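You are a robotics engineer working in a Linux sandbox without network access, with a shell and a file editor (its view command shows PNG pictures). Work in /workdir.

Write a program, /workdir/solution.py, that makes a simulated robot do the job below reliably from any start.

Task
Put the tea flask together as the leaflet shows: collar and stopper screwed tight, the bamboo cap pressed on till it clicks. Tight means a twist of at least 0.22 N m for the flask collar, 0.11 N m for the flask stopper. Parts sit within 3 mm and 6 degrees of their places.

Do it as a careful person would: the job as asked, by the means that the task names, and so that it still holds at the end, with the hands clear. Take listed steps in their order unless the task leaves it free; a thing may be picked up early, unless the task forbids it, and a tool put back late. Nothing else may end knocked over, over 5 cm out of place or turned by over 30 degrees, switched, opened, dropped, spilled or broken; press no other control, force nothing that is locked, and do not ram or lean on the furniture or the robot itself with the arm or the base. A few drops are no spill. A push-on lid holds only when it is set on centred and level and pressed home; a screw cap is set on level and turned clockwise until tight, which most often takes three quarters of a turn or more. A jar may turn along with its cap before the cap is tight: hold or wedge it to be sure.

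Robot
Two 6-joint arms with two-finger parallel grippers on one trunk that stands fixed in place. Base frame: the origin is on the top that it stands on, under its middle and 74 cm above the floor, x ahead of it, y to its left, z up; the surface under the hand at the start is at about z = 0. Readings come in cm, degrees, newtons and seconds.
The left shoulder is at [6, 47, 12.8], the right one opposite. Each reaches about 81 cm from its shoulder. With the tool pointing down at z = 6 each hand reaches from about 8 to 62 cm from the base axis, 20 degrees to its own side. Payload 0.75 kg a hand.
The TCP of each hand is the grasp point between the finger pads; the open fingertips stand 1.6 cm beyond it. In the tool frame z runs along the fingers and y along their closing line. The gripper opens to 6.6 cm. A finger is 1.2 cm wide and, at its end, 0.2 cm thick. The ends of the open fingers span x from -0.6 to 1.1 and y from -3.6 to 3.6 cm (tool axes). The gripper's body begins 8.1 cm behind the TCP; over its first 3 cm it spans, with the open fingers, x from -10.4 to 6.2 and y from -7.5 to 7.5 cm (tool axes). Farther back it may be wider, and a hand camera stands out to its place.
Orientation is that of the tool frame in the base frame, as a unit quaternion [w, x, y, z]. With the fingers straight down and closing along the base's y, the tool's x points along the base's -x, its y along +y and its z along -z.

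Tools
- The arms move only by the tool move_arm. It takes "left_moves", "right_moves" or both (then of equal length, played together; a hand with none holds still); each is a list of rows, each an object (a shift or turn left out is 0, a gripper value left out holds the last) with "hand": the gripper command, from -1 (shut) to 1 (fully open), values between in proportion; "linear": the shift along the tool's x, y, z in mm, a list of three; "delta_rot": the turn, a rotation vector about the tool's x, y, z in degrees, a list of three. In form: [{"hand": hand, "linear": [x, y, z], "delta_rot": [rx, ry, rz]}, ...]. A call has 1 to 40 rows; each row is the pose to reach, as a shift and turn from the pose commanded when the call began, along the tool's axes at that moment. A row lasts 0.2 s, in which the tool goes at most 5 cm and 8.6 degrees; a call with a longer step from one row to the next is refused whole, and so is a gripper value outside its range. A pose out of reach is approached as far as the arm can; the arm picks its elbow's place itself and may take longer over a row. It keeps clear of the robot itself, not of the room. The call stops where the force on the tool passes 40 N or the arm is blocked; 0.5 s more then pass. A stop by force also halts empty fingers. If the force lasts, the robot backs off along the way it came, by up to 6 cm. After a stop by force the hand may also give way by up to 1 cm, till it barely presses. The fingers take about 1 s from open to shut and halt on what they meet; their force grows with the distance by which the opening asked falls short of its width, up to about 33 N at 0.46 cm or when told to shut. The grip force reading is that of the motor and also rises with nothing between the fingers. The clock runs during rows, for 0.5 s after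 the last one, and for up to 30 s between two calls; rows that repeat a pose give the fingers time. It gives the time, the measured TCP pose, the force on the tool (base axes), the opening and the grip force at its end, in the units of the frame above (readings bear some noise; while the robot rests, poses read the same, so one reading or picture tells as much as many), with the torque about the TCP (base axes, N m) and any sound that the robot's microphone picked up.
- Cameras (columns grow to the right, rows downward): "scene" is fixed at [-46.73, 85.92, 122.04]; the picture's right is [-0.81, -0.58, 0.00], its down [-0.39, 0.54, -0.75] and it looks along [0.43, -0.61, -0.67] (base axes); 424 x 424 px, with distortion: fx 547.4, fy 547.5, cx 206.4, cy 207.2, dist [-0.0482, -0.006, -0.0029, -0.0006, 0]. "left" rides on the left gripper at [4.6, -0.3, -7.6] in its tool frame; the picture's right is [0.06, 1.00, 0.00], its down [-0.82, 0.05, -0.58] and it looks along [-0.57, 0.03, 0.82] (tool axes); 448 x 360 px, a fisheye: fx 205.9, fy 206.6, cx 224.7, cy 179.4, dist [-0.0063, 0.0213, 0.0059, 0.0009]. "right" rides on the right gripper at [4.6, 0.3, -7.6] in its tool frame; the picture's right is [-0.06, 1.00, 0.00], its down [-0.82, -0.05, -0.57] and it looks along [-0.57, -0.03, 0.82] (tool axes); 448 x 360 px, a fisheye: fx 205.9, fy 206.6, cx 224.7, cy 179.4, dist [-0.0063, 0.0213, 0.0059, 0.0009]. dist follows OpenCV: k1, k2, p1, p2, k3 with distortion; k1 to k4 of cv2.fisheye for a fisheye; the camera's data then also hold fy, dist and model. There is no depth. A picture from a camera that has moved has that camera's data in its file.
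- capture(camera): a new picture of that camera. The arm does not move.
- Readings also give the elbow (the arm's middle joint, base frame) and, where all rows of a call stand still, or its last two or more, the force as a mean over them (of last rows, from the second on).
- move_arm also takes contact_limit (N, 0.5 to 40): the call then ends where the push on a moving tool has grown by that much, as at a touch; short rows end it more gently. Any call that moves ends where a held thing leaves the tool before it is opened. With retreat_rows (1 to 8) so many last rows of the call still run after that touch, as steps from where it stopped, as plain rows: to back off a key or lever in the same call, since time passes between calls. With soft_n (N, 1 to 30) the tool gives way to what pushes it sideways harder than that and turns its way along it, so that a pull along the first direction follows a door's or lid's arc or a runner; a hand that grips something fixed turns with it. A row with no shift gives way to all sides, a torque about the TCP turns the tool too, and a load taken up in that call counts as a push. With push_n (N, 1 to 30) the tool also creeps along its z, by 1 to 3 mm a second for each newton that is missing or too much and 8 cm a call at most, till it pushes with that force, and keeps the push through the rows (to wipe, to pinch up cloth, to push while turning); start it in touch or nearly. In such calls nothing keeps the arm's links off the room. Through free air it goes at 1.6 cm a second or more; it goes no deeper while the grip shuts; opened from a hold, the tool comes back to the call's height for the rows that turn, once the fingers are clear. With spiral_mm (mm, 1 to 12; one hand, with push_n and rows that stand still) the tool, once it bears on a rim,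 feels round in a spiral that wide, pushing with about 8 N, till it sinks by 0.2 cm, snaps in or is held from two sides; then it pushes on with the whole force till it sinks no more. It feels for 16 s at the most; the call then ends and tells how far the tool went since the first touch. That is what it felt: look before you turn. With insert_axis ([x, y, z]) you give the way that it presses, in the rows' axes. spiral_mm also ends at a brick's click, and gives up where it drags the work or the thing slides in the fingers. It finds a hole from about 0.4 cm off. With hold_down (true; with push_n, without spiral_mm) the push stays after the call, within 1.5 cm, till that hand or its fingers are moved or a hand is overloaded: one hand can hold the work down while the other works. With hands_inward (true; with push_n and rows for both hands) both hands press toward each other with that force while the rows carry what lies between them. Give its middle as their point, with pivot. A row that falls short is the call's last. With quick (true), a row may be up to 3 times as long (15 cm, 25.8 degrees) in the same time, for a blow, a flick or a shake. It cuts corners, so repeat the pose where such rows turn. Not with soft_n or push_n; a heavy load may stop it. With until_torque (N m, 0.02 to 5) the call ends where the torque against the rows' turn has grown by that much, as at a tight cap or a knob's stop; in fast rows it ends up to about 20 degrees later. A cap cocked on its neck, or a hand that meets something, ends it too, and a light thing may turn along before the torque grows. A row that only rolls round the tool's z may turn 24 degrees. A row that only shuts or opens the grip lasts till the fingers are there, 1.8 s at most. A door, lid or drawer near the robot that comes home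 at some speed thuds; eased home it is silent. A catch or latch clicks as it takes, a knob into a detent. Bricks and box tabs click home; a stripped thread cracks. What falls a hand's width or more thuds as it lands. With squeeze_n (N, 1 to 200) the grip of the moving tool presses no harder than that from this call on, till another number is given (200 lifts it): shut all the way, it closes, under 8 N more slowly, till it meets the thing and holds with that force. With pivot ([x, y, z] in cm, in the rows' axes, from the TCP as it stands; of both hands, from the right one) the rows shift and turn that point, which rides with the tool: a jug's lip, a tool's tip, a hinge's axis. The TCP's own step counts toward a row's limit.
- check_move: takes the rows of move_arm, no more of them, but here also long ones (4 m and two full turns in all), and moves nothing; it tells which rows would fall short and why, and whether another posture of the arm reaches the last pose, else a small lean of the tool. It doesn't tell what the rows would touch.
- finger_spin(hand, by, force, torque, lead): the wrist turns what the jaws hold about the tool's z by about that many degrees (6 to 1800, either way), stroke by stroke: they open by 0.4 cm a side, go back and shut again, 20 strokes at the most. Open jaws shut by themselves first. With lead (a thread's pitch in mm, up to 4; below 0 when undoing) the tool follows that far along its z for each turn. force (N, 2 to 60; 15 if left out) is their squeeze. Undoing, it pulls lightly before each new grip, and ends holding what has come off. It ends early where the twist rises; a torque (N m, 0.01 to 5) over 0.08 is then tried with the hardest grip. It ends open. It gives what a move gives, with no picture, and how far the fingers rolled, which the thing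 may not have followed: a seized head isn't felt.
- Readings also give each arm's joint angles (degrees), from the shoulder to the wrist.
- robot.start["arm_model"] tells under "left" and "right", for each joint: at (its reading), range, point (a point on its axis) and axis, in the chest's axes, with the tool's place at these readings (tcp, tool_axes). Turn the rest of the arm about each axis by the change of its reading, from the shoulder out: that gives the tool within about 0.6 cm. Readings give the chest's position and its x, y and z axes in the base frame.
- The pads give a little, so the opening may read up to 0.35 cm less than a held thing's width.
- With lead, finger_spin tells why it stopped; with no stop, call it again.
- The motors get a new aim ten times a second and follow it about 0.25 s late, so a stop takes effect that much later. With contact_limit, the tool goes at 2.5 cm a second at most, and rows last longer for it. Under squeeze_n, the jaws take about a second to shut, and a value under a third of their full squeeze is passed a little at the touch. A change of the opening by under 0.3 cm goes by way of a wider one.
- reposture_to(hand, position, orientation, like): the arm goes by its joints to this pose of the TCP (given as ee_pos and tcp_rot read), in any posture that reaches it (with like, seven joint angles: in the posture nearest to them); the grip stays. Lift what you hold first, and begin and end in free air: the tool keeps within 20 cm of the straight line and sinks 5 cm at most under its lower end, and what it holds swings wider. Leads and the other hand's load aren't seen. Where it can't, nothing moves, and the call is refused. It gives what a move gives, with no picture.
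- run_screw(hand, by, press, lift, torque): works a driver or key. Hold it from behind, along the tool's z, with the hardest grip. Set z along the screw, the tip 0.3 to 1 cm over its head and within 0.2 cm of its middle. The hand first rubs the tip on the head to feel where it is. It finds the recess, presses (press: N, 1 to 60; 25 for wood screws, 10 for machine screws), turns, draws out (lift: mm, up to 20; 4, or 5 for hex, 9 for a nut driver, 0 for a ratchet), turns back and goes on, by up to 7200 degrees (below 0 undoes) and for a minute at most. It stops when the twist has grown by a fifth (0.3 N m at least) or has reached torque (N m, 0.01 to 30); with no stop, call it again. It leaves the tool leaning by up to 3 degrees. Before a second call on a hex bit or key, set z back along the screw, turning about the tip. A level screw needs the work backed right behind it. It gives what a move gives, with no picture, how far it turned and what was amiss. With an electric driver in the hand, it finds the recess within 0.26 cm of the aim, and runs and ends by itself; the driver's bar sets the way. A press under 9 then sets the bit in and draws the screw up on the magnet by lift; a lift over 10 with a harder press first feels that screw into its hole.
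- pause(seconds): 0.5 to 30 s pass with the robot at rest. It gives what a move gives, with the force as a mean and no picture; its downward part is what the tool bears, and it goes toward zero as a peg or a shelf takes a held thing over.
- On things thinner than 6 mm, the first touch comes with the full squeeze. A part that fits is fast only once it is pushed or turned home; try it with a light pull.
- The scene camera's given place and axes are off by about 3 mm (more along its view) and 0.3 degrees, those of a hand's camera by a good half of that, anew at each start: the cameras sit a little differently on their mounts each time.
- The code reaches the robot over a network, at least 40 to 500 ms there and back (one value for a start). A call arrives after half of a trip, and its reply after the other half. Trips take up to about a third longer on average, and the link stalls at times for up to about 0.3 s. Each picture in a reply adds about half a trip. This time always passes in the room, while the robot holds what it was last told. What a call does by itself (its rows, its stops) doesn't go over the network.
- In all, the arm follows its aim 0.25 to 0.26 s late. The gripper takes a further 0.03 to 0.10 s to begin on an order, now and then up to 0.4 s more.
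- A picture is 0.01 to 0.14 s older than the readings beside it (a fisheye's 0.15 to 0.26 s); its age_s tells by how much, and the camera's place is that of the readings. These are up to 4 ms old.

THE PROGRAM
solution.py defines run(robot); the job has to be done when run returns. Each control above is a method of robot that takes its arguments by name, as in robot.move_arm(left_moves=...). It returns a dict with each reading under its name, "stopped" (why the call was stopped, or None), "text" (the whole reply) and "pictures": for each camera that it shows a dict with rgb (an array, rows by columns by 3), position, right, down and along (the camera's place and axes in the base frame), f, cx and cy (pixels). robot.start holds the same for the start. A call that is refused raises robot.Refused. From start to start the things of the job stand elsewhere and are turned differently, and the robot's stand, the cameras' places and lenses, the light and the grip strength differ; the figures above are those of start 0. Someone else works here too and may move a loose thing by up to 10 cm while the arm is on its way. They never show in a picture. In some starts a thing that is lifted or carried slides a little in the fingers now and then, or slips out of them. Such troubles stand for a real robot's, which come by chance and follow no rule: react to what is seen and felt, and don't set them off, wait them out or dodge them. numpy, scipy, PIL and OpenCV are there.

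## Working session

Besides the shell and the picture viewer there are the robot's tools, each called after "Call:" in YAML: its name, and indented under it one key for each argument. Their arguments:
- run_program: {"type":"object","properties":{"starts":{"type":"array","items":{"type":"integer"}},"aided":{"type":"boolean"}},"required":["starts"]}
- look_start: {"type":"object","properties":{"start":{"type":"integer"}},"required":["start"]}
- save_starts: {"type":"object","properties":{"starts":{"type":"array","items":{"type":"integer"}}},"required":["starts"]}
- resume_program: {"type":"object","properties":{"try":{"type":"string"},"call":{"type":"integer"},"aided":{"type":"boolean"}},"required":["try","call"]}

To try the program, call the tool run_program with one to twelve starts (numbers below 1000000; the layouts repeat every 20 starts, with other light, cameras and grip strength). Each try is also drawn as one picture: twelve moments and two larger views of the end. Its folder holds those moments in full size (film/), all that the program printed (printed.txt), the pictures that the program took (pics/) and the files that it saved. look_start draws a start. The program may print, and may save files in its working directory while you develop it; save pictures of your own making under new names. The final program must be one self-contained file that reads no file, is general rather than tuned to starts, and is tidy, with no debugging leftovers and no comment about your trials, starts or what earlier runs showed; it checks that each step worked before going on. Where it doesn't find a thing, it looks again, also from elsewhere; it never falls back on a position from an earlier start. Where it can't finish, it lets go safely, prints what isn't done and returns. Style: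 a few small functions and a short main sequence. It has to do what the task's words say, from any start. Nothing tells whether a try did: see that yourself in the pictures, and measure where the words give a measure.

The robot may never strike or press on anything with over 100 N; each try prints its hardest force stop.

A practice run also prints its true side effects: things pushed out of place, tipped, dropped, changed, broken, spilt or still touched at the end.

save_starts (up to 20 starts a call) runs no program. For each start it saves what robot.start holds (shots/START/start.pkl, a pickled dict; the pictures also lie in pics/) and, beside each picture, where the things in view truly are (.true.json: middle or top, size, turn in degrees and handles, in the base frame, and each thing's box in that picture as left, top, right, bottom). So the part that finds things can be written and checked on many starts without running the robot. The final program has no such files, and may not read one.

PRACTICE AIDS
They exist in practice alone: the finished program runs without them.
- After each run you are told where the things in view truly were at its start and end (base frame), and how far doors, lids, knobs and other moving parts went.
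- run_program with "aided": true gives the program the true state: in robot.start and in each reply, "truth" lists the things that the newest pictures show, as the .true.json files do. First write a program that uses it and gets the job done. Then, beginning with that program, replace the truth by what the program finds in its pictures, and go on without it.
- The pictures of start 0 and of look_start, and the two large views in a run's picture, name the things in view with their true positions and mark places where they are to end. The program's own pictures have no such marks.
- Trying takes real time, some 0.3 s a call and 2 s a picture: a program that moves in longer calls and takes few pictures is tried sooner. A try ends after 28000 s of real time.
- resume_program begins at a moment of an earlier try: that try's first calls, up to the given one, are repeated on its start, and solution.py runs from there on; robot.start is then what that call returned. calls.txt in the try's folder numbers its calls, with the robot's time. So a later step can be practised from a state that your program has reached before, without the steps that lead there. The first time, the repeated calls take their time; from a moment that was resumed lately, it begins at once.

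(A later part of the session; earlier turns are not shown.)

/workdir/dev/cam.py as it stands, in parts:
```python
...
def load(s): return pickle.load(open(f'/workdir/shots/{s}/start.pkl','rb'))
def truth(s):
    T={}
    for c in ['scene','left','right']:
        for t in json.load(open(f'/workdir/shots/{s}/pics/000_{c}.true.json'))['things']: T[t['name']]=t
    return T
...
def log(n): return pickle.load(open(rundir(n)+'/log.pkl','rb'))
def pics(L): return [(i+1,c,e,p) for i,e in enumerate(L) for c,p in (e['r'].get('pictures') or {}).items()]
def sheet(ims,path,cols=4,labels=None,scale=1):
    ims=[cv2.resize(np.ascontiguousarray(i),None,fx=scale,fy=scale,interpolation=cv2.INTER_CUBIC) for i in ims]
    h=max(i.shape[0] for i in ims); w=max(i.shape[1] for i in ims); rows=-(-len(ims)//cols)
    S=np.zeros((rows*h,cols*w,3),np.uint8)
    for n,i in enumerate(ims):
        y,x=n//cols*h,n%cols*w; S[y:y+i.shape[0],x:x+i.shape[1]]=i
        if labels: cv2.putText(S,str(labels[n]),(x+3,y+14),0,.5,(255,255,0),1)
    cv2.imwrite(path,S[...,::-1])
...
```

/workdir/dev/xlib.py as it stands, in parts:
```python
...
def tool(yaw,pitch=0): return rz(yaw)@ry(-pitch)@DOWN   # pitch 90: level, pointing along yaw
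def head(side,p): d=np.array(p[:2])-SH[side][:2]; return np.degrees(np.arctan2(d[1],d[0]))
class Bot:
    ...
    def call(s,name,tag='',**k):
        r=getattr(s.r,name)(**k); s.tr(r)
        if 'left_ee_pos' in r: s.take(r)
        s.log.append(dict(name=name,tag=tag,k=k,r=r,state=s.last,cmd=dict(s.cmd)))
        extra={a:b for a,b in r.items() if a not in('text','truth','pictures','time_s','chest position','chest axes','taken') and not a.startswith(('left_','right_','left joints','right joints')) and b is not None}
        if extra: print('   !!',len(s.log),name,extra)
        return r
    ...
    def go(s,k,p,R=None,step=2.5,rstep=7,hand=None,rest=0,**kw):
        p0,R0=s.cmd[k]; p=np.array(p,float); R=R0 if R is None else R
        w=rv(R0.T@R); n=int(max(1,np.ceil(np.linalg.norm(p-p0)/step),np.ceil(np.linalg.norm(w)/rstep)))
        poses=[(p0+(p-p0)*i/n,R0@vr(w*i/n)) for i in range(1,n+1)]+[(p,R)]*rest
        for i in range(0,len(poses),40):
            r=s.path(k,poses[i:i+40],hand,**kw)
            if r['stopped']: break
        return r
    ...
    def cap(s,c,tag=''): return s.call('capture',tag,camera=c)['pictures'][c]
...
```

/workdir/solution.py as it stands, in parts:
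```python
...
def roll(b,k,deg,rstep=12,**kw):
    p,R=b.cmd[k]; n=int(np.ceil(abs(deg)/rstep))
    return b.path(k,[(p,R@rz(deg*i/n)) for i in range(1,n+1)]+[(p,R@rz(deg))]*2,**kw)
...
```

```bash
cd /workdir; head -n 22 runs/012_start3/printed.txt | cut -c1-230; cd dev; python -c "
from cam import *
L=log(12)
for i in (55,58,61,64): print(i+1,L[i]['r']['text'][:900]); print()
P=[x for x in pics(L) if x[1]=='left']
print([x[0] for x in P])
sheet([x[3]['rgb'] for x in P if x[0] in (14,16,19,22,31,43,64,77)],'/tmp/a.png',4)
"
```

```text
4 repo right t 439.8 p [ 22.07 -24.89  21.56] cmd-p [-0.07 -0.11  0.44] dR [ 1.03 -0.5  -0.28] F [4.9, 7.4, 4.2] M [-0.25, 0.09, -0.01] w 6.58 0.1
[54.1, -15.3, 0.0, 108.7, -0.2, 87.9, -0.1]
      flask [26.8, -3.5, 6.0] tilt 1 yaw 24.0 [0.0, 12.1]
      stopper [26.7, -3.3, 13.9] tilt 1 yaw 91.0 [12.7, 15.2]
9 repo left t 448.6 p [24.81 22.02 20.9 ] cmd-p [ 0.19 -0.02  1.1 ] dR [-1.48 -1.18  0.21] F [0.5, -0.6, -6.2] M [-0.28, -0.07, -0.01] w 6.56 0.1
[53.0, -7.4, 0.0, 102.1, 0.0, 87.2, 0.0]
      flask [26.9, -3.5, 6.0] tilt 0 yaw 24.0 [0.0, 12.0]
11 aim left [24.  20.7 16. ] err [0.29 0.05 1.06] [ 0.39  0.04 -0.42] calls 1
13 aim left [24.  20.7  5.7] err [0.02 0.   0.05] [-0.07  0.01  0.22] calls 3
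  at [23.76 20.62  2.47]
17 grip left t 458.0 p [23.45 20.65  2.71] cmd-p [ 0.09 -0.05  0.06] dR [-0.42 -0.27 -0.18] F [2.5, -1.4, 4.4] M [0.11, 0.27, -0.02] w 5.41 22.4
      cap [23.9, 20.7, 1.7] tilt 0 yaw -14.0 [0.0, 3.4]
20 lift left t 461.8 p [23.55 20.69 18.79] cmd-p [-0.01 -0.09  1.18] dR [-1.54 -1.24 -0.04] F [-0.2, -0.3, -6.1] M [-0.29, -0.07, -0.01] w 5.41 21.4
      cap [24.2, 20.8, 17.8] tilt 1 yaw -12.0 [16.0, 19.6]
  in hand [ 0.07  0.02 -0.76]
   !! 24 move_arm {'left hand out of reach, approached as far as the arm can': 'row 1 (row 1: the arm is stretched; short by 1.2 cm and 1.0 degrees)'}
   !! 25 move_arm {'left hand out of reach, approached as far as the arm can': 'row 1 (row 1: the arm is stretched; short by 0.5 cm and 1.0 degrees)'}
25 aim left [26.83 -3.52 18.76] err [-0.19  0.09  0.7 ] [-0.24 -0.17  0.96] calls 3
      cap [26.9, -3.4, 19.0] tilt 0 yaw -23.0 [17.3, 20.7]
      flask [26.9, -3.5, 6.0] tilt 0 yaw 24.0 [0.0, 12.0]
29 aim left [26.64 -3.53 18.46] err [ 0.12  0.05 -0.05] [-0.02 -0.08  0.02] calls 3
      cap [27.1, -3.6, 18.0] tilt 0 yaw -24.0 [16.3, 19.8]
56 time_s: 493.8
left_ee_pos: [26.52, -3.38, 15.42]
left_tcp_rot: [0.005, 0.544, 0.838, -0.04]
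left_force: [7.2, -17.4, 11.0]
left_mean force: [6.82, -17.05, 11.18]
left_wrist_torque: [0.3, 0.18, 0.0]
left_gripper_width: 5.37
left_grasp_force: 21.8
left_joint angles: [66.6, 39.0, 0.0, 45.3, 3.5, 92.7, 0.8]
left_elbow: [15.06, 25.46, 32.33]
right_ee_pos: [21.96, -25.07, 21.57]
right_tcp_rot: [-0.007, -0.455, 0.891, -0.004]
right_force: [0.3, 1.6, 0.5]
right_mean force: [0.51, 1.15, 0.13]
right_wrist_torque: [-0.02, 0.01, 0.0]
right_gripper_width: 6.58
right_grasp_force: 0.0
right_joint angles: [54.0, -15.9, 0.0, 109.2, -0.1, 87.6, -0.1]
right_elbow: [4.49, -49.07, 43.37]
left joints allow a turn about the tool's z of: [170.0, -170.0]
chest position: [-0.01, -0.02, 12.8]
chest axes: [[1.0, 0.0, 0.0001], [0.0, 1.0, 0.0], [-0.0001, 0.0, 1.0]]

59 time_s: 496.1
left_ee_pos: [26.55, -3.45, 15.38]
left_tcp_rot: [0.009, 0.544, 0.838, -0.042]
left_force: [4.2, -12.8, 14.5]
left_mean force: [4.84, -12.76, 14.19]
left_wrist_torque: [0.28, 0.11, -0.02]
left_gripper_width: 5.37
left_grasp_force: 21.6
left_joint angles: [66.6, 38.5, 0.0, 46.2, 3.4, 91.7, 0.7]
left_elbow: [15.35, 25.7, 32.91]
right_ee_pos: [21.96, -25.08, 21.57]
right_tcp_rot: [-0.007, -0.455, 0.891, -0.004]
right_force: [0.9, 0.7, 0.4]
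right_mean force: [0.98, 0.68, 0.07]
right_wrist_torque: [-0.03, -0.04, 0.04]
right_gripper_width: 6.58
right_grasp_force: 0.0
right_joint angles: [54.0, -15.9, 0.0, 109.2, -0.1, 87.6, -0.1]
right_elbow: [4.49, -49.07, 43.37]
left joints allow a turn about the tool's z of: [170.0, -170.0]
chest position: [-0.01, -0.02, 12.8]
chest axes: [[1.0, 0.0, 0.0001], [0.0, 1.0, 0.0], [-0.0001, 0.0, 1.0]]

62 time_s: 498.3
left_ee_pos: [26.54, -3.38, 15.09]
left_tcp_rot: [0.012, 0.544, 0.838, -0.043]
left_force: [3.8, -10.3, 16.0]
left_mean force: [4.02, -10.73, 16.08]
left_wrist_torque: [0.32, 0.04, -0.01]
left_gripper_width: 5.36
left_grasp_force: 21.5
left_joint angles: [66.6, 37.9, 0.0, 47.9, 3.4, 90.3, 0.7]
left_elbow: [15.33, 25.92, 32.98]
right_ee_pos: [21.96, -25.08, 21.58]
right_tcp_rot: [-0.007, -0.455, 0.891, -0.004]
right_force: [0.1, 1.0, 0.4]
right_mean force: [0.41, 0.68, 0.24]
right_wrist_torque: [0.0, -0.01, -0.01]
right_gripper_width: 6.58
right_grasp_force: 0.2
right_joint angles: [54.0, -15.9, 0.0, 109.2, -0.1, 87.6, -0.2]
right_elbow: [4.49, -49.07, 43.37]
left joints allow a turn about the tool's z of: [170.0, -170.0]
chest position: [-0.01, -0.02, 12.8]
chest axes: [[1.0, 0.0, 0.0001], [0.0, 1.0, 0.0], [-0.0001, 0.0, 1.0]]
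heard: snap

65 time_s: 500.5
left_ee_pos: [26.62, -3.42, 14.72]
left_tcp_rot: [0.014, 0.544, 0.838, -0.044]
left_force: [3.3, -6.3, 13.9]
left_mean force: [3.15, -6.53, 14.4]
left_wrist_torque: [0.28, 0.12, -0.02]
left_gripper_width: 5.38
left_grasp_force: 21.3
left_joint angles: [66.5, 37.8, 0.0, 48.9, 3.4, 89.3, 0.7]
left_elbow: [15.24, 25.83, 32.92]
right_ee_pos: [21.96, -25.08, 21.58]
right_tcp_rot: [-0.007, -0.455, 0.891, -0.004]
right_force: [0.9, 0.9, -0.2]
right_mean force: [0.59, 0.97, 0.21]
right_wrist_torque: [-0.01, 0.03, -0.01]
right_gripper_width: 6.58
right_grasp_force: 0.0
right_joint angles: [54.0, -15.9, 0.0, 109.2, -0.1, 87.6, -0.2]
right_elbow: [4.49, -49.07, 43.37]
left joints allow a turn about the tool's z of: [170.0, -170.0]
chest position: [-0.01, -0.02, 12.8]
chest axes: [[1.0, 0.0, 0.0001], [0.0, 1.0, 0.0], [-0.0001, 0.0, 1.0]]

[14, 16, 19, 22, 31, 34, 37, 40, 43, 46, 49, 52, 55, 58, 61, 64, 67, 70, 73, 77]
```

View /workdir/runs/012_start3/film.png

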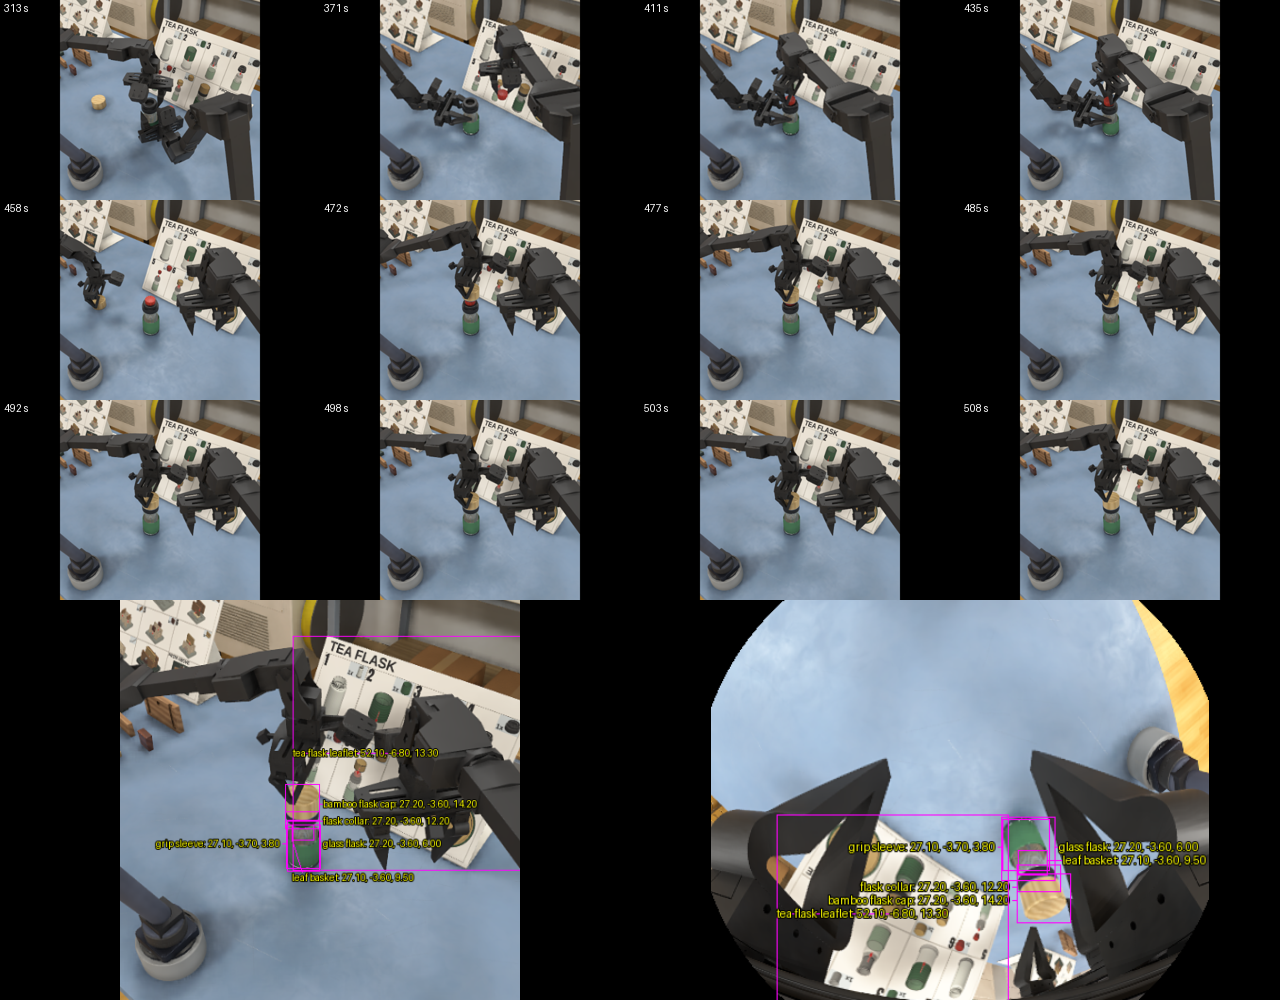

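```bash
cd /workdir/dev; cat > lay.py <<'E'
from cam import *
FULL={'flask':'glass flask','sleeve':'grip sleeve','basket':'leaf basket','collar':'flask collar','stopper':'flask stopper','cap':'bamboo flask cap'}
SH=np.array([[6,47],[6,-47]])
for s in range(20):
    T=truth(s); out=[]
    for n,f in FULL.items():
        if f not in T: out.append(n+' ?'); continue
        c=np.array(T[f]['centre'][:2]); d=np.linalg.norm(SH-c,axis=1); out.append('%s(%4.1f,%5.1f)%s%2.0f'%(n[:2],*c,'LR'[d.argmin()],d.min()))
    l=T.get('tea flask leaflet'); print('%2d'%s,' '.join(out),l and (l['centre'][:2],l['yaw']))
E
python lay.py
cat > x7.py <<'E'
def repo(b,k,p,yaw):
    y=head(k,p); R=tool(yaw); q=np.roll(Ro.from_matrix(R).as_quat(),1); ph=(yaw-y+180)%360-180
    like=[abs(y),-10,0,100,0,90,ph if k=='left' else -ph]
    r=b.call('reposture_to',hand=k,position=[float(x) for x in p],orientation=[float(x) for x in q],like=like); b.cmd[k]=(np.array(p,float),R)
def main(b):
    b.log.append(dict(name='start',r=b.r.start,state=b.r.start))
    for k,s in (('left',1),('right',-1)):
        b.go(k,[20,20*s,31]); repo(b,k,[20,20*s,31],0); b.cap(k)
    b.cap('scene')
    for k,s in (('left',1),('right',-1)):
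        b.go(k,[27,12*s,31],tool(-90*s),rest=1); b.cap(k)
        b.go(k,[30,20*s,31],tool(-179*s),rest=1); b.cap(k)
        b.go(k,[12,30*s,31],tool(-90*s),rest=1)
    b.cap('scene')
E
cat xlib.py x7.py > ../solution.py
```

```text
 0 fl(21.0,  9.6)L40 sl(17.0, -2.9)R45 ba(27.7, -7.0)R46 co(38.7,  8.4)L51 st(32.6,-18.0)R39 ca(14.5,-17.3)R31 ([48.2, -22.8], -94.0)
 1 fl(19.3,-14.1)R35 sl(24.1, -4.1)R47 ba(31.7,-27.6)R32 co(13.1, 16.9)L31 st(15.5, -6.0)R42 ca(33.3, 13.0)L44 None
 2 fl(23.8,  8.4)L43 sl( 7.0, 15.4)L32 ba(35.6, -3.9)R52 co(40.0, 22.9)L42 st(23.1,-17.1)R34 ca(26.2, -4.1)R47 ([56.0, -6.2], -94.0)
 3 fl(28.4, -5.4)R47 sl(36.8, 26.7)L37 ba(29.2,-26.5)R31 co(20.6, 11.2)L39 st(38.0, -3.6)R54 ca(24.0, 20.7)L32 ([52.1, -6.8], -89.0)
 4 fl(16.7, 16.6)L32 sl(22.7,  6.8)L44 ba(31.6, -6.9)R48 co(41.5, 26.2)L41 st(31.6,  4.9)L49 ca(21.0, -8.9)R41 None
 5 fl(11.3,-10.9)R36 sl( 4.0, 13.5)L34 ba(16.6, 22.5)L27 co(22.1, 16.1)L35 st(31.4, 17.9)L39 ca(14.3,  9.8)L38 ([42.5, -3.1], -126.0)
 6 fl(22.8,-16.7)R35 sl(14.0, 15.1)L33 ba(19.3, -3.0)R46 co(31.6, 15.4)L41 st(34.3, -6.9)R49 ca(26.7,  5.6)L46 None
 7 fl(19.1,-29.6)R22 sl(23.3, 19.8)L32 ba(33.0,-18.4)R39 co(37.7, 26.2)L38 st(32.2, -8.9)R46 ca(30.6,  8.9)L45 None
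 8 fl(22.1, -7.1)R43 sl(24.5, 24.6)L29 ba(25.5,  9.7)L42 co(39.0,  4.7)L54 st(27.6,-20.1)R34 ca(36.5, -8.1)R49 ([55.1, 10.5], -88.0)
 9 fl( 7.8,-14.6)R32 sl(20.5, -9.6)R40 ba(34.1, -6.6)R49 co(18.1, 12.4)L37 st(19.6,  1.5)L47 ca(32.8, 13.5)L43 ([56.8, 10.1], -84.0)
10 fl(29.3,  0.5)L52 sl(17.1,  8.2)L40 ba(20.3,-16.7)R34 co(16.3, -2.7)R45 st(38.3,-11.1)R48 ca(29.2,-14.4)R40 ([53.9, -5.9], -91.0)
11 fl(20.4, -4.3)R45 sl(23.9, 20.6)L32 ba(39.6,-17.7)R45 co(20.9,  9.9)L40 st(24.1,-16.7)R35 ca(30.2,  9.7)L44 None
12 fl(30.8,-14.8)R41 sl(24.3,  4.0)L47 ba(35.4,-28.4)R35 co(30.2, 15.0)L40 st(38.8, -0.4)R57 ca(18.6, -8.5)R41 ([55.8, -7.5], -81.0)
13 fl(17.3, 15.8)L33 sl(18.9, -7.8)R41 ba(22.0,  1.9)L48 co(29.7,  2.5)L50 st(32.3,-17.4)R40 ca(28.1, 12.2)L41 ([51.8, -5.1], -89.0)
14 fl(17.0, -6.0)R42 sl(28.9,  7.4)L46 ba(35.6, -3.5)R53 co(24.7, 30.9)L25 st(30.6,-21.1)R36 ca(14.2,  7.4)L40 ([54.8, 1.5], -84.0)
15 fl(26.4,  2.1)L49 sl(15.2,-10.0)R38 ba(24.0, -8.9)R42 co(21.2, 31.6)L22 st(18.8, 14.0)L35 ca(13.8,  2.1)L46 ([51.1, 0.4], -87.0)
16 fl(35.7,  3.4)L53 sl(26.5,-11.9)R41 ba(36.9, -4.4)R53 co(17.0, 15.7)L33 st(14.5, -7.3)R41 ca(32.6,-24.9)R35 ([57.9, -8.0], -91.0)
17 fl(37.3,-12.5)R47 sl(23.0,  1.2)L49 ba(38.9,  0.4)L57 co(30.8, 16.0)L40 st(25.7,-13.2)R39 ca(20.2,-19.6)R31 ([57.1, 2.3], -91.0)
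18 fl(30.6,-10.5)R44 sl(12.3, 16.8)L31 ba(23.6, 10.4)L41 co(21.0, -3.4)R46 st(16.2,-15.2)R33 ca(21.6, 29.5)L23 ([50.8, -4.8], -79.0)
19 fl(36.2, -0.5)R55 sl(34.4, 16.1)L42 ba(10.9, 11.5)L36 co(33.8, 27.2)L34 st(13.0,-21.1)R27 ca(25.5,-11.9)R40 ([54.7, -1.6], -87.0)
```

Call:
run_program:
  starts: [0,1,2,4,5,6,7,8,9,10]
  aided: true

```text
start 0: the program ran to its end; ended at 32 s after 18 calls; force stops 0; side effects: none; picture: runs/013_start0/film.png
truly, at the start (base frame, cm): glass flask middle [21.0, 9.6, 6.0], turned 135.0 degrees; grip sleeve middle [17.0, -2.9, 2.8], turned 36.0 degrees; leaf basket middle [27.7, -7.0, 2.7], turned 118.0 degrees; flask collar middle [38.7, 8.4, 1.5], turned -30.0 degrees; flask stopper middle [32.6, -18.0, 1.2], turned 54.0 degrees; bamboo flask cap middle [14.5, -17.3, 1.7], turned -179.0 degrees; tea flask leaflet middle [48.2, -22.8, 13.3], turned -94.0 degrees; dark wedge middle [31.2, 26.0, 1.9], turned -100.0 degrees; press block middle [23.0, 32.0, 3.1], turned -96.0 degrees; long mould wall middle [40.0, 30.5, 3.6], turned -93.0 degrees; short mould wall middle [32.0, 35.0, 1.8], turned -10.0 degrees
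truly, at the end (base frame, cm): glass flask middle [21.0, 9.6, 6.0], turned 135.0 degrees; grip sleeve middle [17.0, -2.9, 2.8], turned 36.0 degrees; leaf basket middle [27.7, -7.0, 2.7], turned 118.0 degrees; flask collar middle [38.7, 8.4, 1.5], turned -30.0 degrees; flask stopper middle [32.6, -18.0, 1.2], turned 54.0 degrees; bamboo flask cap middle [14.5, -17.3, 1.7], turned -179.0 degrees; press block middle [23.0, 32.0, 3.1], turned -96.0 degrees; dark wedge middle [31.2, 26.0, 1.9], turned -100.0 degrees; short mould wall middle [32.0, 35.0, 1.8], turned -10.0 degrees; long mould wall middle [40.0, 30.5, 3.6], turned -93.0 degrees; iron mould bed middle [31.0, 51.0, 1.9], turned -90.0 degrees; tea flask leaflet middle [48.2, -22.8, 13.3], turned -94.0 degrees

start 1: the program ran to its end; ended at 30 s after 18 calls; force stops 0; side effects: none; picture: runs/013_start1/film.png
truly, at the start (base frame, cm): glass flask middle [19.3, -14.1, 6.0], turned -177.0 degrees; grip sleeve middle [24.1, -4.1, 2.8], turned 118.0 degrees; leaf basket middle [31.7, -27.6, 2.7], turned 70.0 degrees; flask collar middle [13.1, 16.9, 1.5], turned -177.0 degrees; flask stopper middle [15.5, -6.0, 1.2], turned 22.0 degrees; bamboo flask cap middle [33.3, 13.0, 1.7], turned 157.0 degrees; long mould wall middle [40.0, 50.5, 3.6], turned -93.0 degrees; dark wedge middle [31.2, 46.0, 1.9], turned -100.0 degrees; short mould wall middle [32.0, 55.0, 1.8], turned -10.0 degrees; press block middle [23.0, 52.0, 3.1], turned -96.0 degrees; brick mould leaflet middle [59.4, 71.0, 13.3], turned -90.0 degrees; iron mould bed middle [31.0, 71.0, 1.9], turned -90.0 degrees; steel lock bar middle [42.5, 73.0, 0.5], turned -2.0 degrees
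truly, at the end (base frame, cm): glass flask middle [19.3, -14.1, 6.0], turned -177.0 degrees; grip sleeve middle [24.1, -4.1, 2.8], turned 118.0 degrees; leaf basket middle [31.7, -27.6, 2.7], turned 70.0 degrees; flask collar middle [13.1, 16.9, 1.5], turned -177.0 degrees; flask stopper middle [15.5, -6.0, 1.2], turned 22.0 degrees; bamboo flask cap middle [33.3, 13.0, 1.7], turned 157.0 degrees; press block middle [23.0, 52.0, 3.1], turned -96.0 degrees; dark wedge middle [31.2, 46.0, 1.9], turned -100.0 degrees; short mould wall middle [32.0, 55.0, 1.8], turned -10.0 degrees; long mould wall middle [40.0, 50.5, 3.6], turned -93.0 degrees

start 2: the program ran to its end; ended at 31 s after 18 calls; force stops 0; side effects: none; picture: runs/013_start2/film.png
truly, at the start (base frame, cm): glass flask middle [23.8, 8.4, 6.0], turned 57.0 degrees; grip sleeve middle [7.0, 15.4, 2.8], turned 31.0 degrees; leaf basket middle [35.6, -3.9, 2.7], turned -149.0 degrees; flask collar middle [40.0, 22.9, 1.5], turned -157.0 degrees; flask stopper middle [23.1, -17.1, 1.2], turned -137.0 degrees; bamboo flask cap middle [26.2, -4.1, 1.7], turned 166.0 degrees; tea flask leaflet middle [56.0, -6.2, 13.3], turned -94.0 degrees; dark wedge middle [31.2, 46.0, 1.9], turned -100.0 degrees
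truly, at the end (base frame, cm): glass flask middle [23.8, 8.4, 6.0], turned 57.0 degrees; grip sleeve middle [7.0, 15.4, 2.8], turned 31.0 degrees; leaf basket middle [35.6, -3.9, 2.7], turned -149.0 degrees; flask collar middle [40.0, 22.9, 1.5], turned -157.0 degrees; flask stopper middle [23.1, -17.1, 1.2], turned -137.0 degrees; bamboo flask cap middle [26.2, -4.1, 1.7], turned 166.0 degrees; press block middle [23.0, 52.0, 3.1], turned -96.0 degrees; dark wedge middle [31.2, 46.0, 1.9], turned -100.0 degrees; short mould wall middle [32.0, 55.0, 1.8], turned -10.0 degrees; long mould wall middle [40.0, 50.5, 3.6], turned -93.0 degrees

start 4: the program ran to its end; ended at 33 s after 18 calls; force stops 0; side effects: none; picture: runs/013_start4/film.png
truly, at the start (base frame, cm): glass flask middle [16.7, 16.6, 6.0], turned -119.0 degrees; grip sleeve middle [22.7, 6.8, 2.8], turned -92.0 degrees; leaf basket middle [31.6, -6.9, 2.7], turned 133.0 degrees; flask collar middle [41.5, 26.2, 1.5], turned 175.0 degrees; flask stopper middle [31.6, 4.9, 1.2], turned -98.0 degrees; bamboo flask cap middle [21.0, -8.9, 1.7], turned -104.0 degrees; long mould wall middle [40.0, 50.5, 3.6], turned -93.0 degrees; dark wedge middle [31.2, 46.0, 1.9], turned -100.0 degrees; short mould wall middle [32.0, 55.0, 1.8], turned -10.0 degrees; press block middle [23.0, 52.0, 3.1], turned -96.0 degrees; iron mould bed middle [31.0, 71.0, 1.9], turned -90.0 degrees; brick mould leaflet middle [59.4, 71.0, 13.3], turned -90.0 degrees; steel lock bar middle [42.5, 73.0, 0.5], turned -2.0 degrees
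truly, at the end (base frame, cm): glass flask middle [16.7, 16.6, 6.0], turned -119.0 degrees; grip sleeve middle [22.7, 6.8, 2.8], turned -92.0 degrees; leaf basket middle [31.6, -6.9, 2.7], turned 133.0 degrees; flask collar middle [41.5, 26.2, 1.5], turned 175.0 degrees; flask stopper middle [31.6, 4.9, 1.2], turned -98.0 degrees; bamboo flask cap middle [21.0, -8.9, 1.7], turned -104.0 degrees; press block middle [23.0, 52.0, 3.1], turned -96.0 degrees; dark wedge middle [31.2, 46.0, 1.9], turned -100.0 degrees; short mould wall middle [32.0, 55.0, 1.8], turned -10.0 degrees; long mould wall middle [40.0, 50.5, 3.6], turned -93.0 degrees

start 5: the program ran to its end; ended at 29 s after 18 calls; force stops 0; side effects: none; picture: runs/013_start5/film.png
truly, at the start (base frame, cm): glass flask middle [11.3, -10.9, 6.0], turned 118.0 degrees; grip sleeve middle [4.0, 13.5, 2.8], turned 136.0 degrees; leaf basket middle [16.6, 22.5, 2.7], turned 48.0 degrees; flask collar middle [22.1, 16.1, 1.5], turned -125.0 degrees; flask stopper middle [31.4, 17.9, 1.2], turned 148.0 degrees; bamboo flask cap middle [14.3, 9.8, 1.7], turned 173.0 degrees; tea flask leaflet middle [42.5, -3.1, 13.3], turned -126.0 degrees
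truly, at the end (base frame, cm): glass flask middle [11.3, -10.9, 6.0], turned 118.0 degrees; grip sleeve middle [4.0, 13.5, 2.8], turned 136.0 degrees; leaf basket middle [16.6, 22.5, 2.7], turned 48.0 degrees; flask collar middle [22.1, 16.1, 1.5], turned -125.0 degrees; flask stopper middle [31.4, 17.9, 1.2], turned 148.0 degrees; bamboo flask cap middle [14.3, 9.8, 1.7], turned 173.0 degrees

start 6: the program ran to its end; ended at 36 s after 18 calls; force stops 0; side effects: none; picture: runs/013_start6/film.png
truly, at the start (base frame, cm): glass flask middle [22.8, -16.7, 6.0], turned 66.0 degrees; grip sleeve middle [14.0, 15.1, 2.8], turned 157.0 degrees; leaf basket middle [19.3, -3.0, 2.7], turned -27.0 degrees; flask collar middle [31.6, 15.4, 1.5], turned -92.0 degrees; flask stopper middle [34.3, -6.9, 1.2], turned -105.0 degrees; bamboo flask cap middle [26.7, 5.6, 1.7], turned -131.0 degrees; long mould wall middle [35.0, 55.5, 3.6], turned -93.0 degrees; dark wedge middle [26.2, 51.0, 1.9], turned -100.0 degrees; short mould wall middle [27.0, 60.0, 1.8], turned -10.0 degrees; press block middle [18.0, 57.0, 3.1], turned -96.0 degrees; iron mould bed middle [26.0, 76.0, 1.9], turned -90.0 degrees; brick mould leaflet middle [54.4, 76.0, 13.3], turned -90.0 degrees; steel lock bar middle [37.5, 78.0, 0.5], turned -2.0 degrees
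truly, at the end (base frame, cm): glass flask middle [22.8, -16.7, 6.0], turned 66.0 degrees; grip sleeve middle [14.0, 15.1, 2.8], turned 157.0 degrees; leaf basket middle [19.3, -3.0, 2.7], turned -27.0 degrees; flask collar middle [31.6, 15.4, 1.5], turned -92.0 degrees; flask stopper middle [34.3, -6.9, 1.2], turned -105.0 degrees; bamboo flask cap middle [26.7, 5.6, 1.7], turned -131.0 degrees; dark wedge middle [26.2, 51.0, 1.9], turned -100.0 degrees; press block middle [18.0, 57.0, 3.1], turned -96.0 degrees; long mould wall middle [35.0, 55.5, 3.6], turned -93.0 degrees; short mould wall middle [27.0, 60.0, 1.8], turned -10.0 degrees

start 7: the program ran to its end; ended at 37 s after 18 calls; force stops 0; side effects: none; picture: runs/013_start7/film.png
truly, at the start (base frame, cm): glass flask middle [19.1, -29.6, 6.0], turned 26.0 degrees; grip sleeve middle [23.3, 19.8, 2.8], turned -64.0 degrees; leaf basket middle [33.0, -18.4, 2.7], turned 16.0 degrees; flask collar middle [37.7, 26.2, 1.5], turned -121.0 degrees; flask stopper middle [32.2, -8.9, 1.2], turned 18.0 degrees; bamboo flask cap middle [30.6, 8.9, 1.7], turned -143.0 degrees; long mould wall middle [40.0, 50.5, 3.6], turned -93.0 degrees; dark wedge middle [31.1, 46.0, 1.9], turned -100.0 degrees; short mould wall middle [32.0, 55.0, 1.8], turned -10.0 degrees; press block middle [23.0, 52.0, 3.1], turned -96.0 degrees; brick mould leaflet middle [59.3, 71.0, 13.3], turned -90.0 degrees; iron mould bed middle [31.0, 71.0, 1.9], turned -90.0 degrees; steel lock bar middle [42.5, 73.0, 0.5], turned -2.0 degrees
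truly, at the end (base frame, cm): glass flask middle [19.1, -29.6, 6.0], turned 26.0 degrees; grip sleeve middle [23.3, 19.8, 2.8], turned -64.0 degrees; leaf basket middle [33.0, -18.4, 2.7], turned 16.0 degrees; flask collar middle [37.7, 26.2, 1.5], turned -121.0 degrees; flask stopper middle [32.2, -8.9, 1.2], turned 18.0 degrees; bamboo flask cap middle [30.6, 8.9, 1.7], turned -143.0 degrees; press block middle [23.0, 52.0, 3.1], turned -96.0 degrees; dark wedge middle [31.1, 46.0, 1.9], turned -100.0 degrees; short mould wall middle [32.0, 55.0, 1.8], turned -10.0 degrees; long mould wall middle [40.0, 50.5, 3.6], turned -93.0 degrees

start 8: the program ran to its end; ended at 28 s after 18 calls; force stops 0; side effects: none; picture: runs/013_start8/film.png
truly, at the start (base frame, cm): glass flask middle [22.1, -7.1, 6.0], turned -67.0 degrees; grip sleeve middle [24.5, 24.6, 2.8], turned 29.0 degrees; leaf basket middle [25.5, 9.7, 2.7], turned 160.0 degrees; flask collar middle [39.0, 4.7, 1.5], turned 80.0 degrees; flask stopper middle [27.6, -20.1, 1.2], turned -104.0 degrees; bamboo flask cap middle [36.5, -8.1, 1.7], turned -61.0 degrees; tea flask leaflet middle [55.1, 10.5, 13.3], turned -88.0 degrees
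truly, at the end (base frame, cm): glass flask middle [22.1, -7.1, 6.0], turned -67.0 degrees; grip sleeve middle [24.5, 24.6, 2.8], turned 29.0 degrees; leaf basket middle [25.5, 9.7, 2.7], turned 160.0 degrees; flask collar middle [39.0, 4.7, 1.5], turned 80.0 degrees; flask stopper middle [27.6, -20.1, 1.2], turned -104.0 degrees; bamboo flask cap middle [36.5, -8.1, 1.7], turned -61.0 degrees; dark wedge middle [31.1, 51.0, 1.9], turned -100.0 degrees; press block middle [23.0, 57.0, 3.1], turned -96.0 degrees

start 9: the program ran to its end; ended at 31 s after 18 calls; force stops 0; side effects: none; picture: runs/013_start9/film.png
truly, at the start (base frame, cm): glass flask middle [7.8, -14.6, 6.0], turned 47.0 degrees; grip sleeve middle [20.5, -9.6, 2.8], turned -49.0 degrees; leaf basket middle [34.1, -6.6, 2.7], turned 1.0 degrees; flask collar middle [18.1, 12.4, 1.5], turned 82.0 degrees; flask stopper middle [19.6, 1.5, 1.2], turned 58.0 degrees; bamboo flask cap middle [32.8, 13.5, 1.7], turned -1.0 degrees; long mould wall middle [40.0, 50.5, 3.6], turned -93.0 degrees; dark wedge middle [31.2, 46.0, 1.9], turned -100.0 degrees; short mould wall middle [32.0, 55.0, 1.8], turned -10.0 degrees; press block middle [23.0, 52.0, 3.1], turned -96.0 degrees; brick mould leaflet middle [59.4, 71.0, 13.3], turned -90.0 degrees; iron mould bed middle [31.0, 71.0, 1.9], turned -90.0 degrees; steel lock bar middle [42.5, 73.0, 0.5], turned -2.0 degrees; tea flask leaflet middle [56.8, 10.1, 13.3], turned -84.0 degrees
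truly, at the end (base frame, cm): glass flask middle [7.8, -14.6, 6.0], turned 47.0 degrees; grip sleeve middle [20.5, -9.6, 2.8], turned -49.0 degrees; leaf basket middle [34.1, -6.6, 2.7], turned 1.0 degrees; flask collar middle [18.1, 12.4, 1.5], turned 82.0 degrees; flask stopper middle [19.6, 1.5, 1.2], turned 58.0 degrees; bamboo flask cap middle [32.8, 13.5, 1.7], turned -1.0 degrees; press block middle [23.0, 52.0, 3.1], turned -96.0 degrees; dark wedge middle [31.2, 46.0, 1.9], turned -100.0 degrees; short mould wall middle [32.0, 55.0, 1.8], turned -10.0 degrees; long mould wall middle [40.0, 50.5, 3.6], turned -93.0 degrees

start 10: the program ran to its end; ended at 27 s after 18 calls; force stops 0; side effects: none; picture: runs/013_start10/film.png
truly, at the start (base frame, cm): glass flask middle [29.3, 0.5, 6.0], turned 32.0 degrees; grip sleeve middle [17.1, 8.2, 2.8], turned 139.0 degrees; leaf basket middle [20.3, -16.7, 2.7], turned -45.0 degrees; flask collar middle [16.3, -2.7, 1.5], turned -100.0 degrees; flask stopper middle [38.3, -11.1, 1.2], turned -83.0 degrees; bamboo flask cap middle [29.2, -14.4, 1.7], turned -27.0 degrees; tea flask leaflet middle [53.9, -5.9, 13.3], turned -91.0 degrees
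truly, at the end (base frame, cm): glass flask middle [29.3, 0.5, 6.0], turned 32.0 degrees; grip sleeve middle [17.1, 8.2, 2.8], turned 139.0 degrees; leaf basket middle [20.3, -16.7, 2.7], turned -45.0 degrees; flask collar middle [16.3, -2.7, 1.5], turned -100.0 degrees; flask stopper middle [38.3, -11.1, 1.2], turned -83.0 degrees; bamboo flask cap middle [29.2, -14.4, 1.7], turned -27.0 degrees; press block middle [23.0, 52.0, 3.1], turned -96.0 degrees; dark wedge middle [31.2, 46.0, 1.9], turned -100.0 degrees; short mould wall middle [32.0, 55.0, 1.8], turned -10.0 degrees; long mould wall middle [40.0, 50.5, 3.6], turned -93.0 degrees
```

```bash
cd /workdir/dev; cat > sv.py <<'E'
from cam import *
import glob
def surveys():
    out={}
    for d in glob.glob('/workdir/runs/01[34]_start*'):
        out[int(d.split('start')[-1])]=pickle.load(open(d+'/log.pkl','rb'))
    return dict(sorted(out.items()))
E
python -c "
from sv import *
S=surveys()
ims=[];lab=[]
for s in (0,5):
    for i,c,e,p in pics(S[s]):
        if e['name']!='start': ims.append(p['rgb']); lab.append(f'{s} {i} {c}')
sheet(ims,'/tmp/a.png',4,lab)
"
```

```text
(no output)
```

View /tmp/a.png

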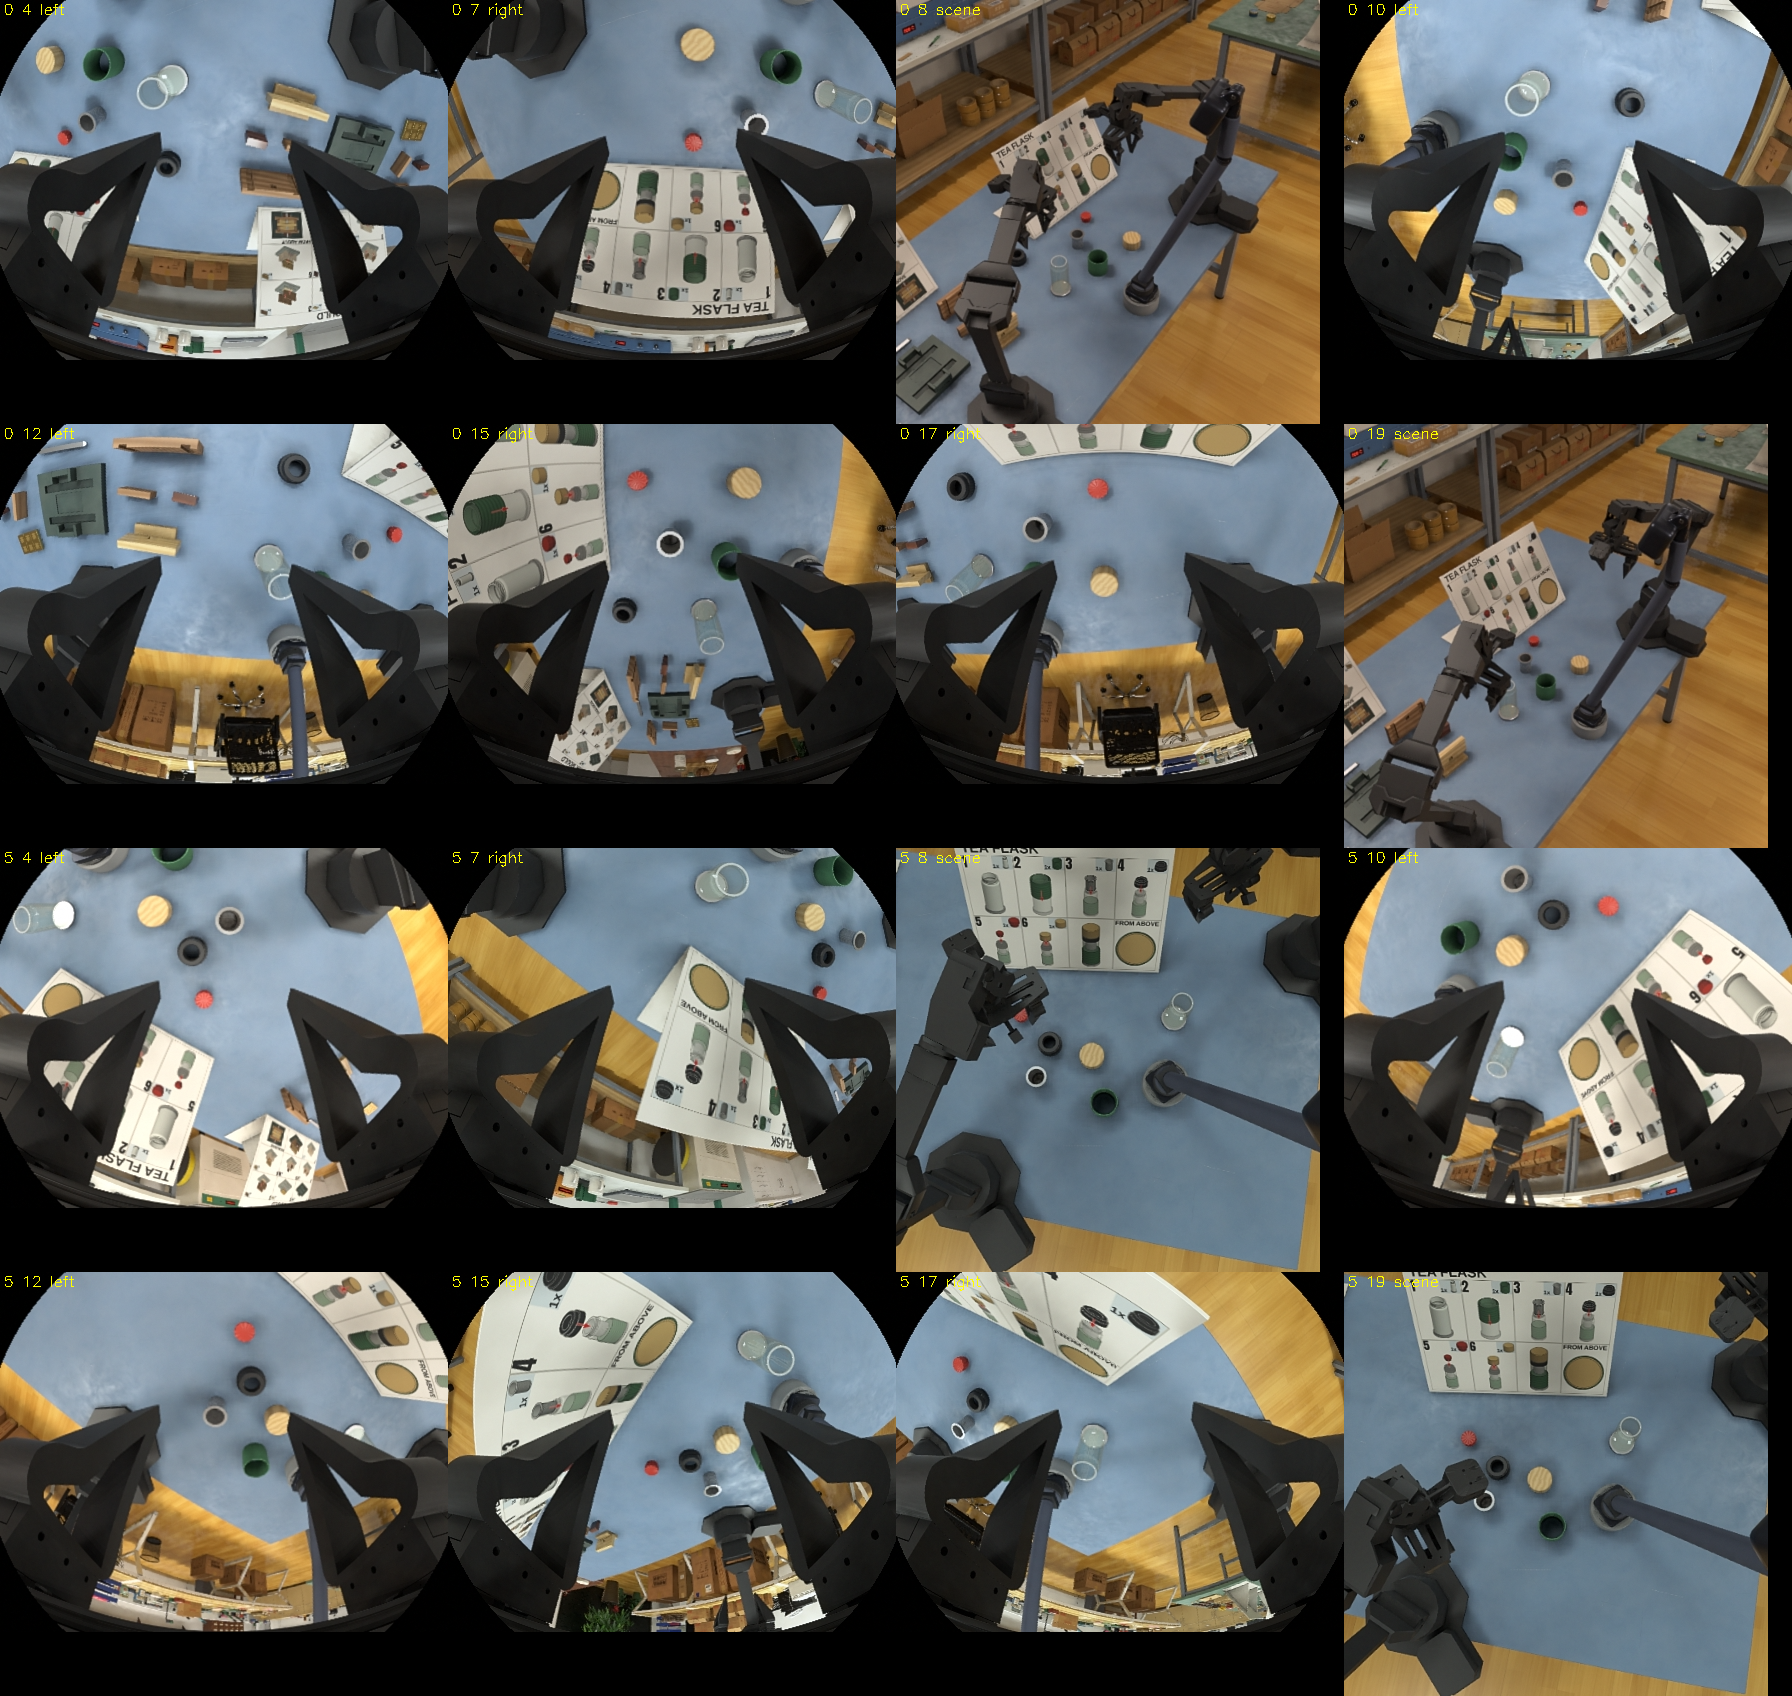

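```bash
cd /workdir/dev; cat > col.py <<'E'
from sv import *
from trk import *
S=surveys()
def luv(rgb):
    g=np.log(cv2.GaussianBlur(rgb.astype(np.float32),(0,0),.7)+12); R,G,B=np.moveaxis(g,-1,0)
    c=np.dstack([(R+G+B)/3,R-B,G-(R+B)/2])
    blue=(c[...,1]<-.15)&(c[...,0]>4.2)
    t=np.median(c[blue],0); return c-t,t,blue.mean()
ims=[]
for s in S:
    for i,c,e,p in pics(S[s]):
        if i in(4,7): f,t,n=luv(p['rgb']); print(s,c,t,round(n,2),end=' | ')
        if i==4 and s in(1,4,8,9) or i==7 and s in (2,10):
            ims+=[p['rgb'][:190]]+[np.repeat(np.clip(x,0,255).astype(np.uint8)[:190,:,None],3,2) for x in(160+f[...,0]*130,60+f[...,1]*250,128+f[...,2]*400)]
    print()
sheet(ims,'/tmp/a.png',4)
E
python col.py
```

```text
0 left [ 5.1  -0.29  0.01] 0.39 | 0 right [ 4.97 -0.24  0.01] 0.34 | 
1 left [ 5.4  -0.33  0.01] 0.45 | 1 right [ 5.33 -0.35 -0.  ] 0.39 | 
2 left [ 5.14 -0.32 -0.  ] 0.42 | 2 right [ 5.11 -0.3  -0.01] 0.39 | 
4 left [ 5.22 -0.28 -0.  ] 0.42 | 4 right [ 5.15 -0.28  0.01] 0.38 | 
5 left [ 5.2  -0.2   0.01] 0.36 | 5 right [ 5.01 -0.28  0.03] 0.27 | 
6 left [ 5.47 -0.22  0.03] 0.3 | 6 right [ 5.28 -0.22  0.03] 0.37 | 
7 left [ 5.24 -0.39 -0.  ] 0.44 | 7 right [ 5.13 -0.3  -0.01] 0.4 | 
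8 left [ 5.33 -0.16 -0.01] 0.25 | 8 right [ 5.22 -0.23  0.01] 0.39 | 
9 left [ 5.2  -0.31  0.  ] 0.4 | 9 right [ 5.24 -0.31  0.01] 0.4 | 
10 left [ 5.35 -0.33 -0.01] 0.43 | 10 right [ 5.25 -0.33  0.01] 0.37 | 
```

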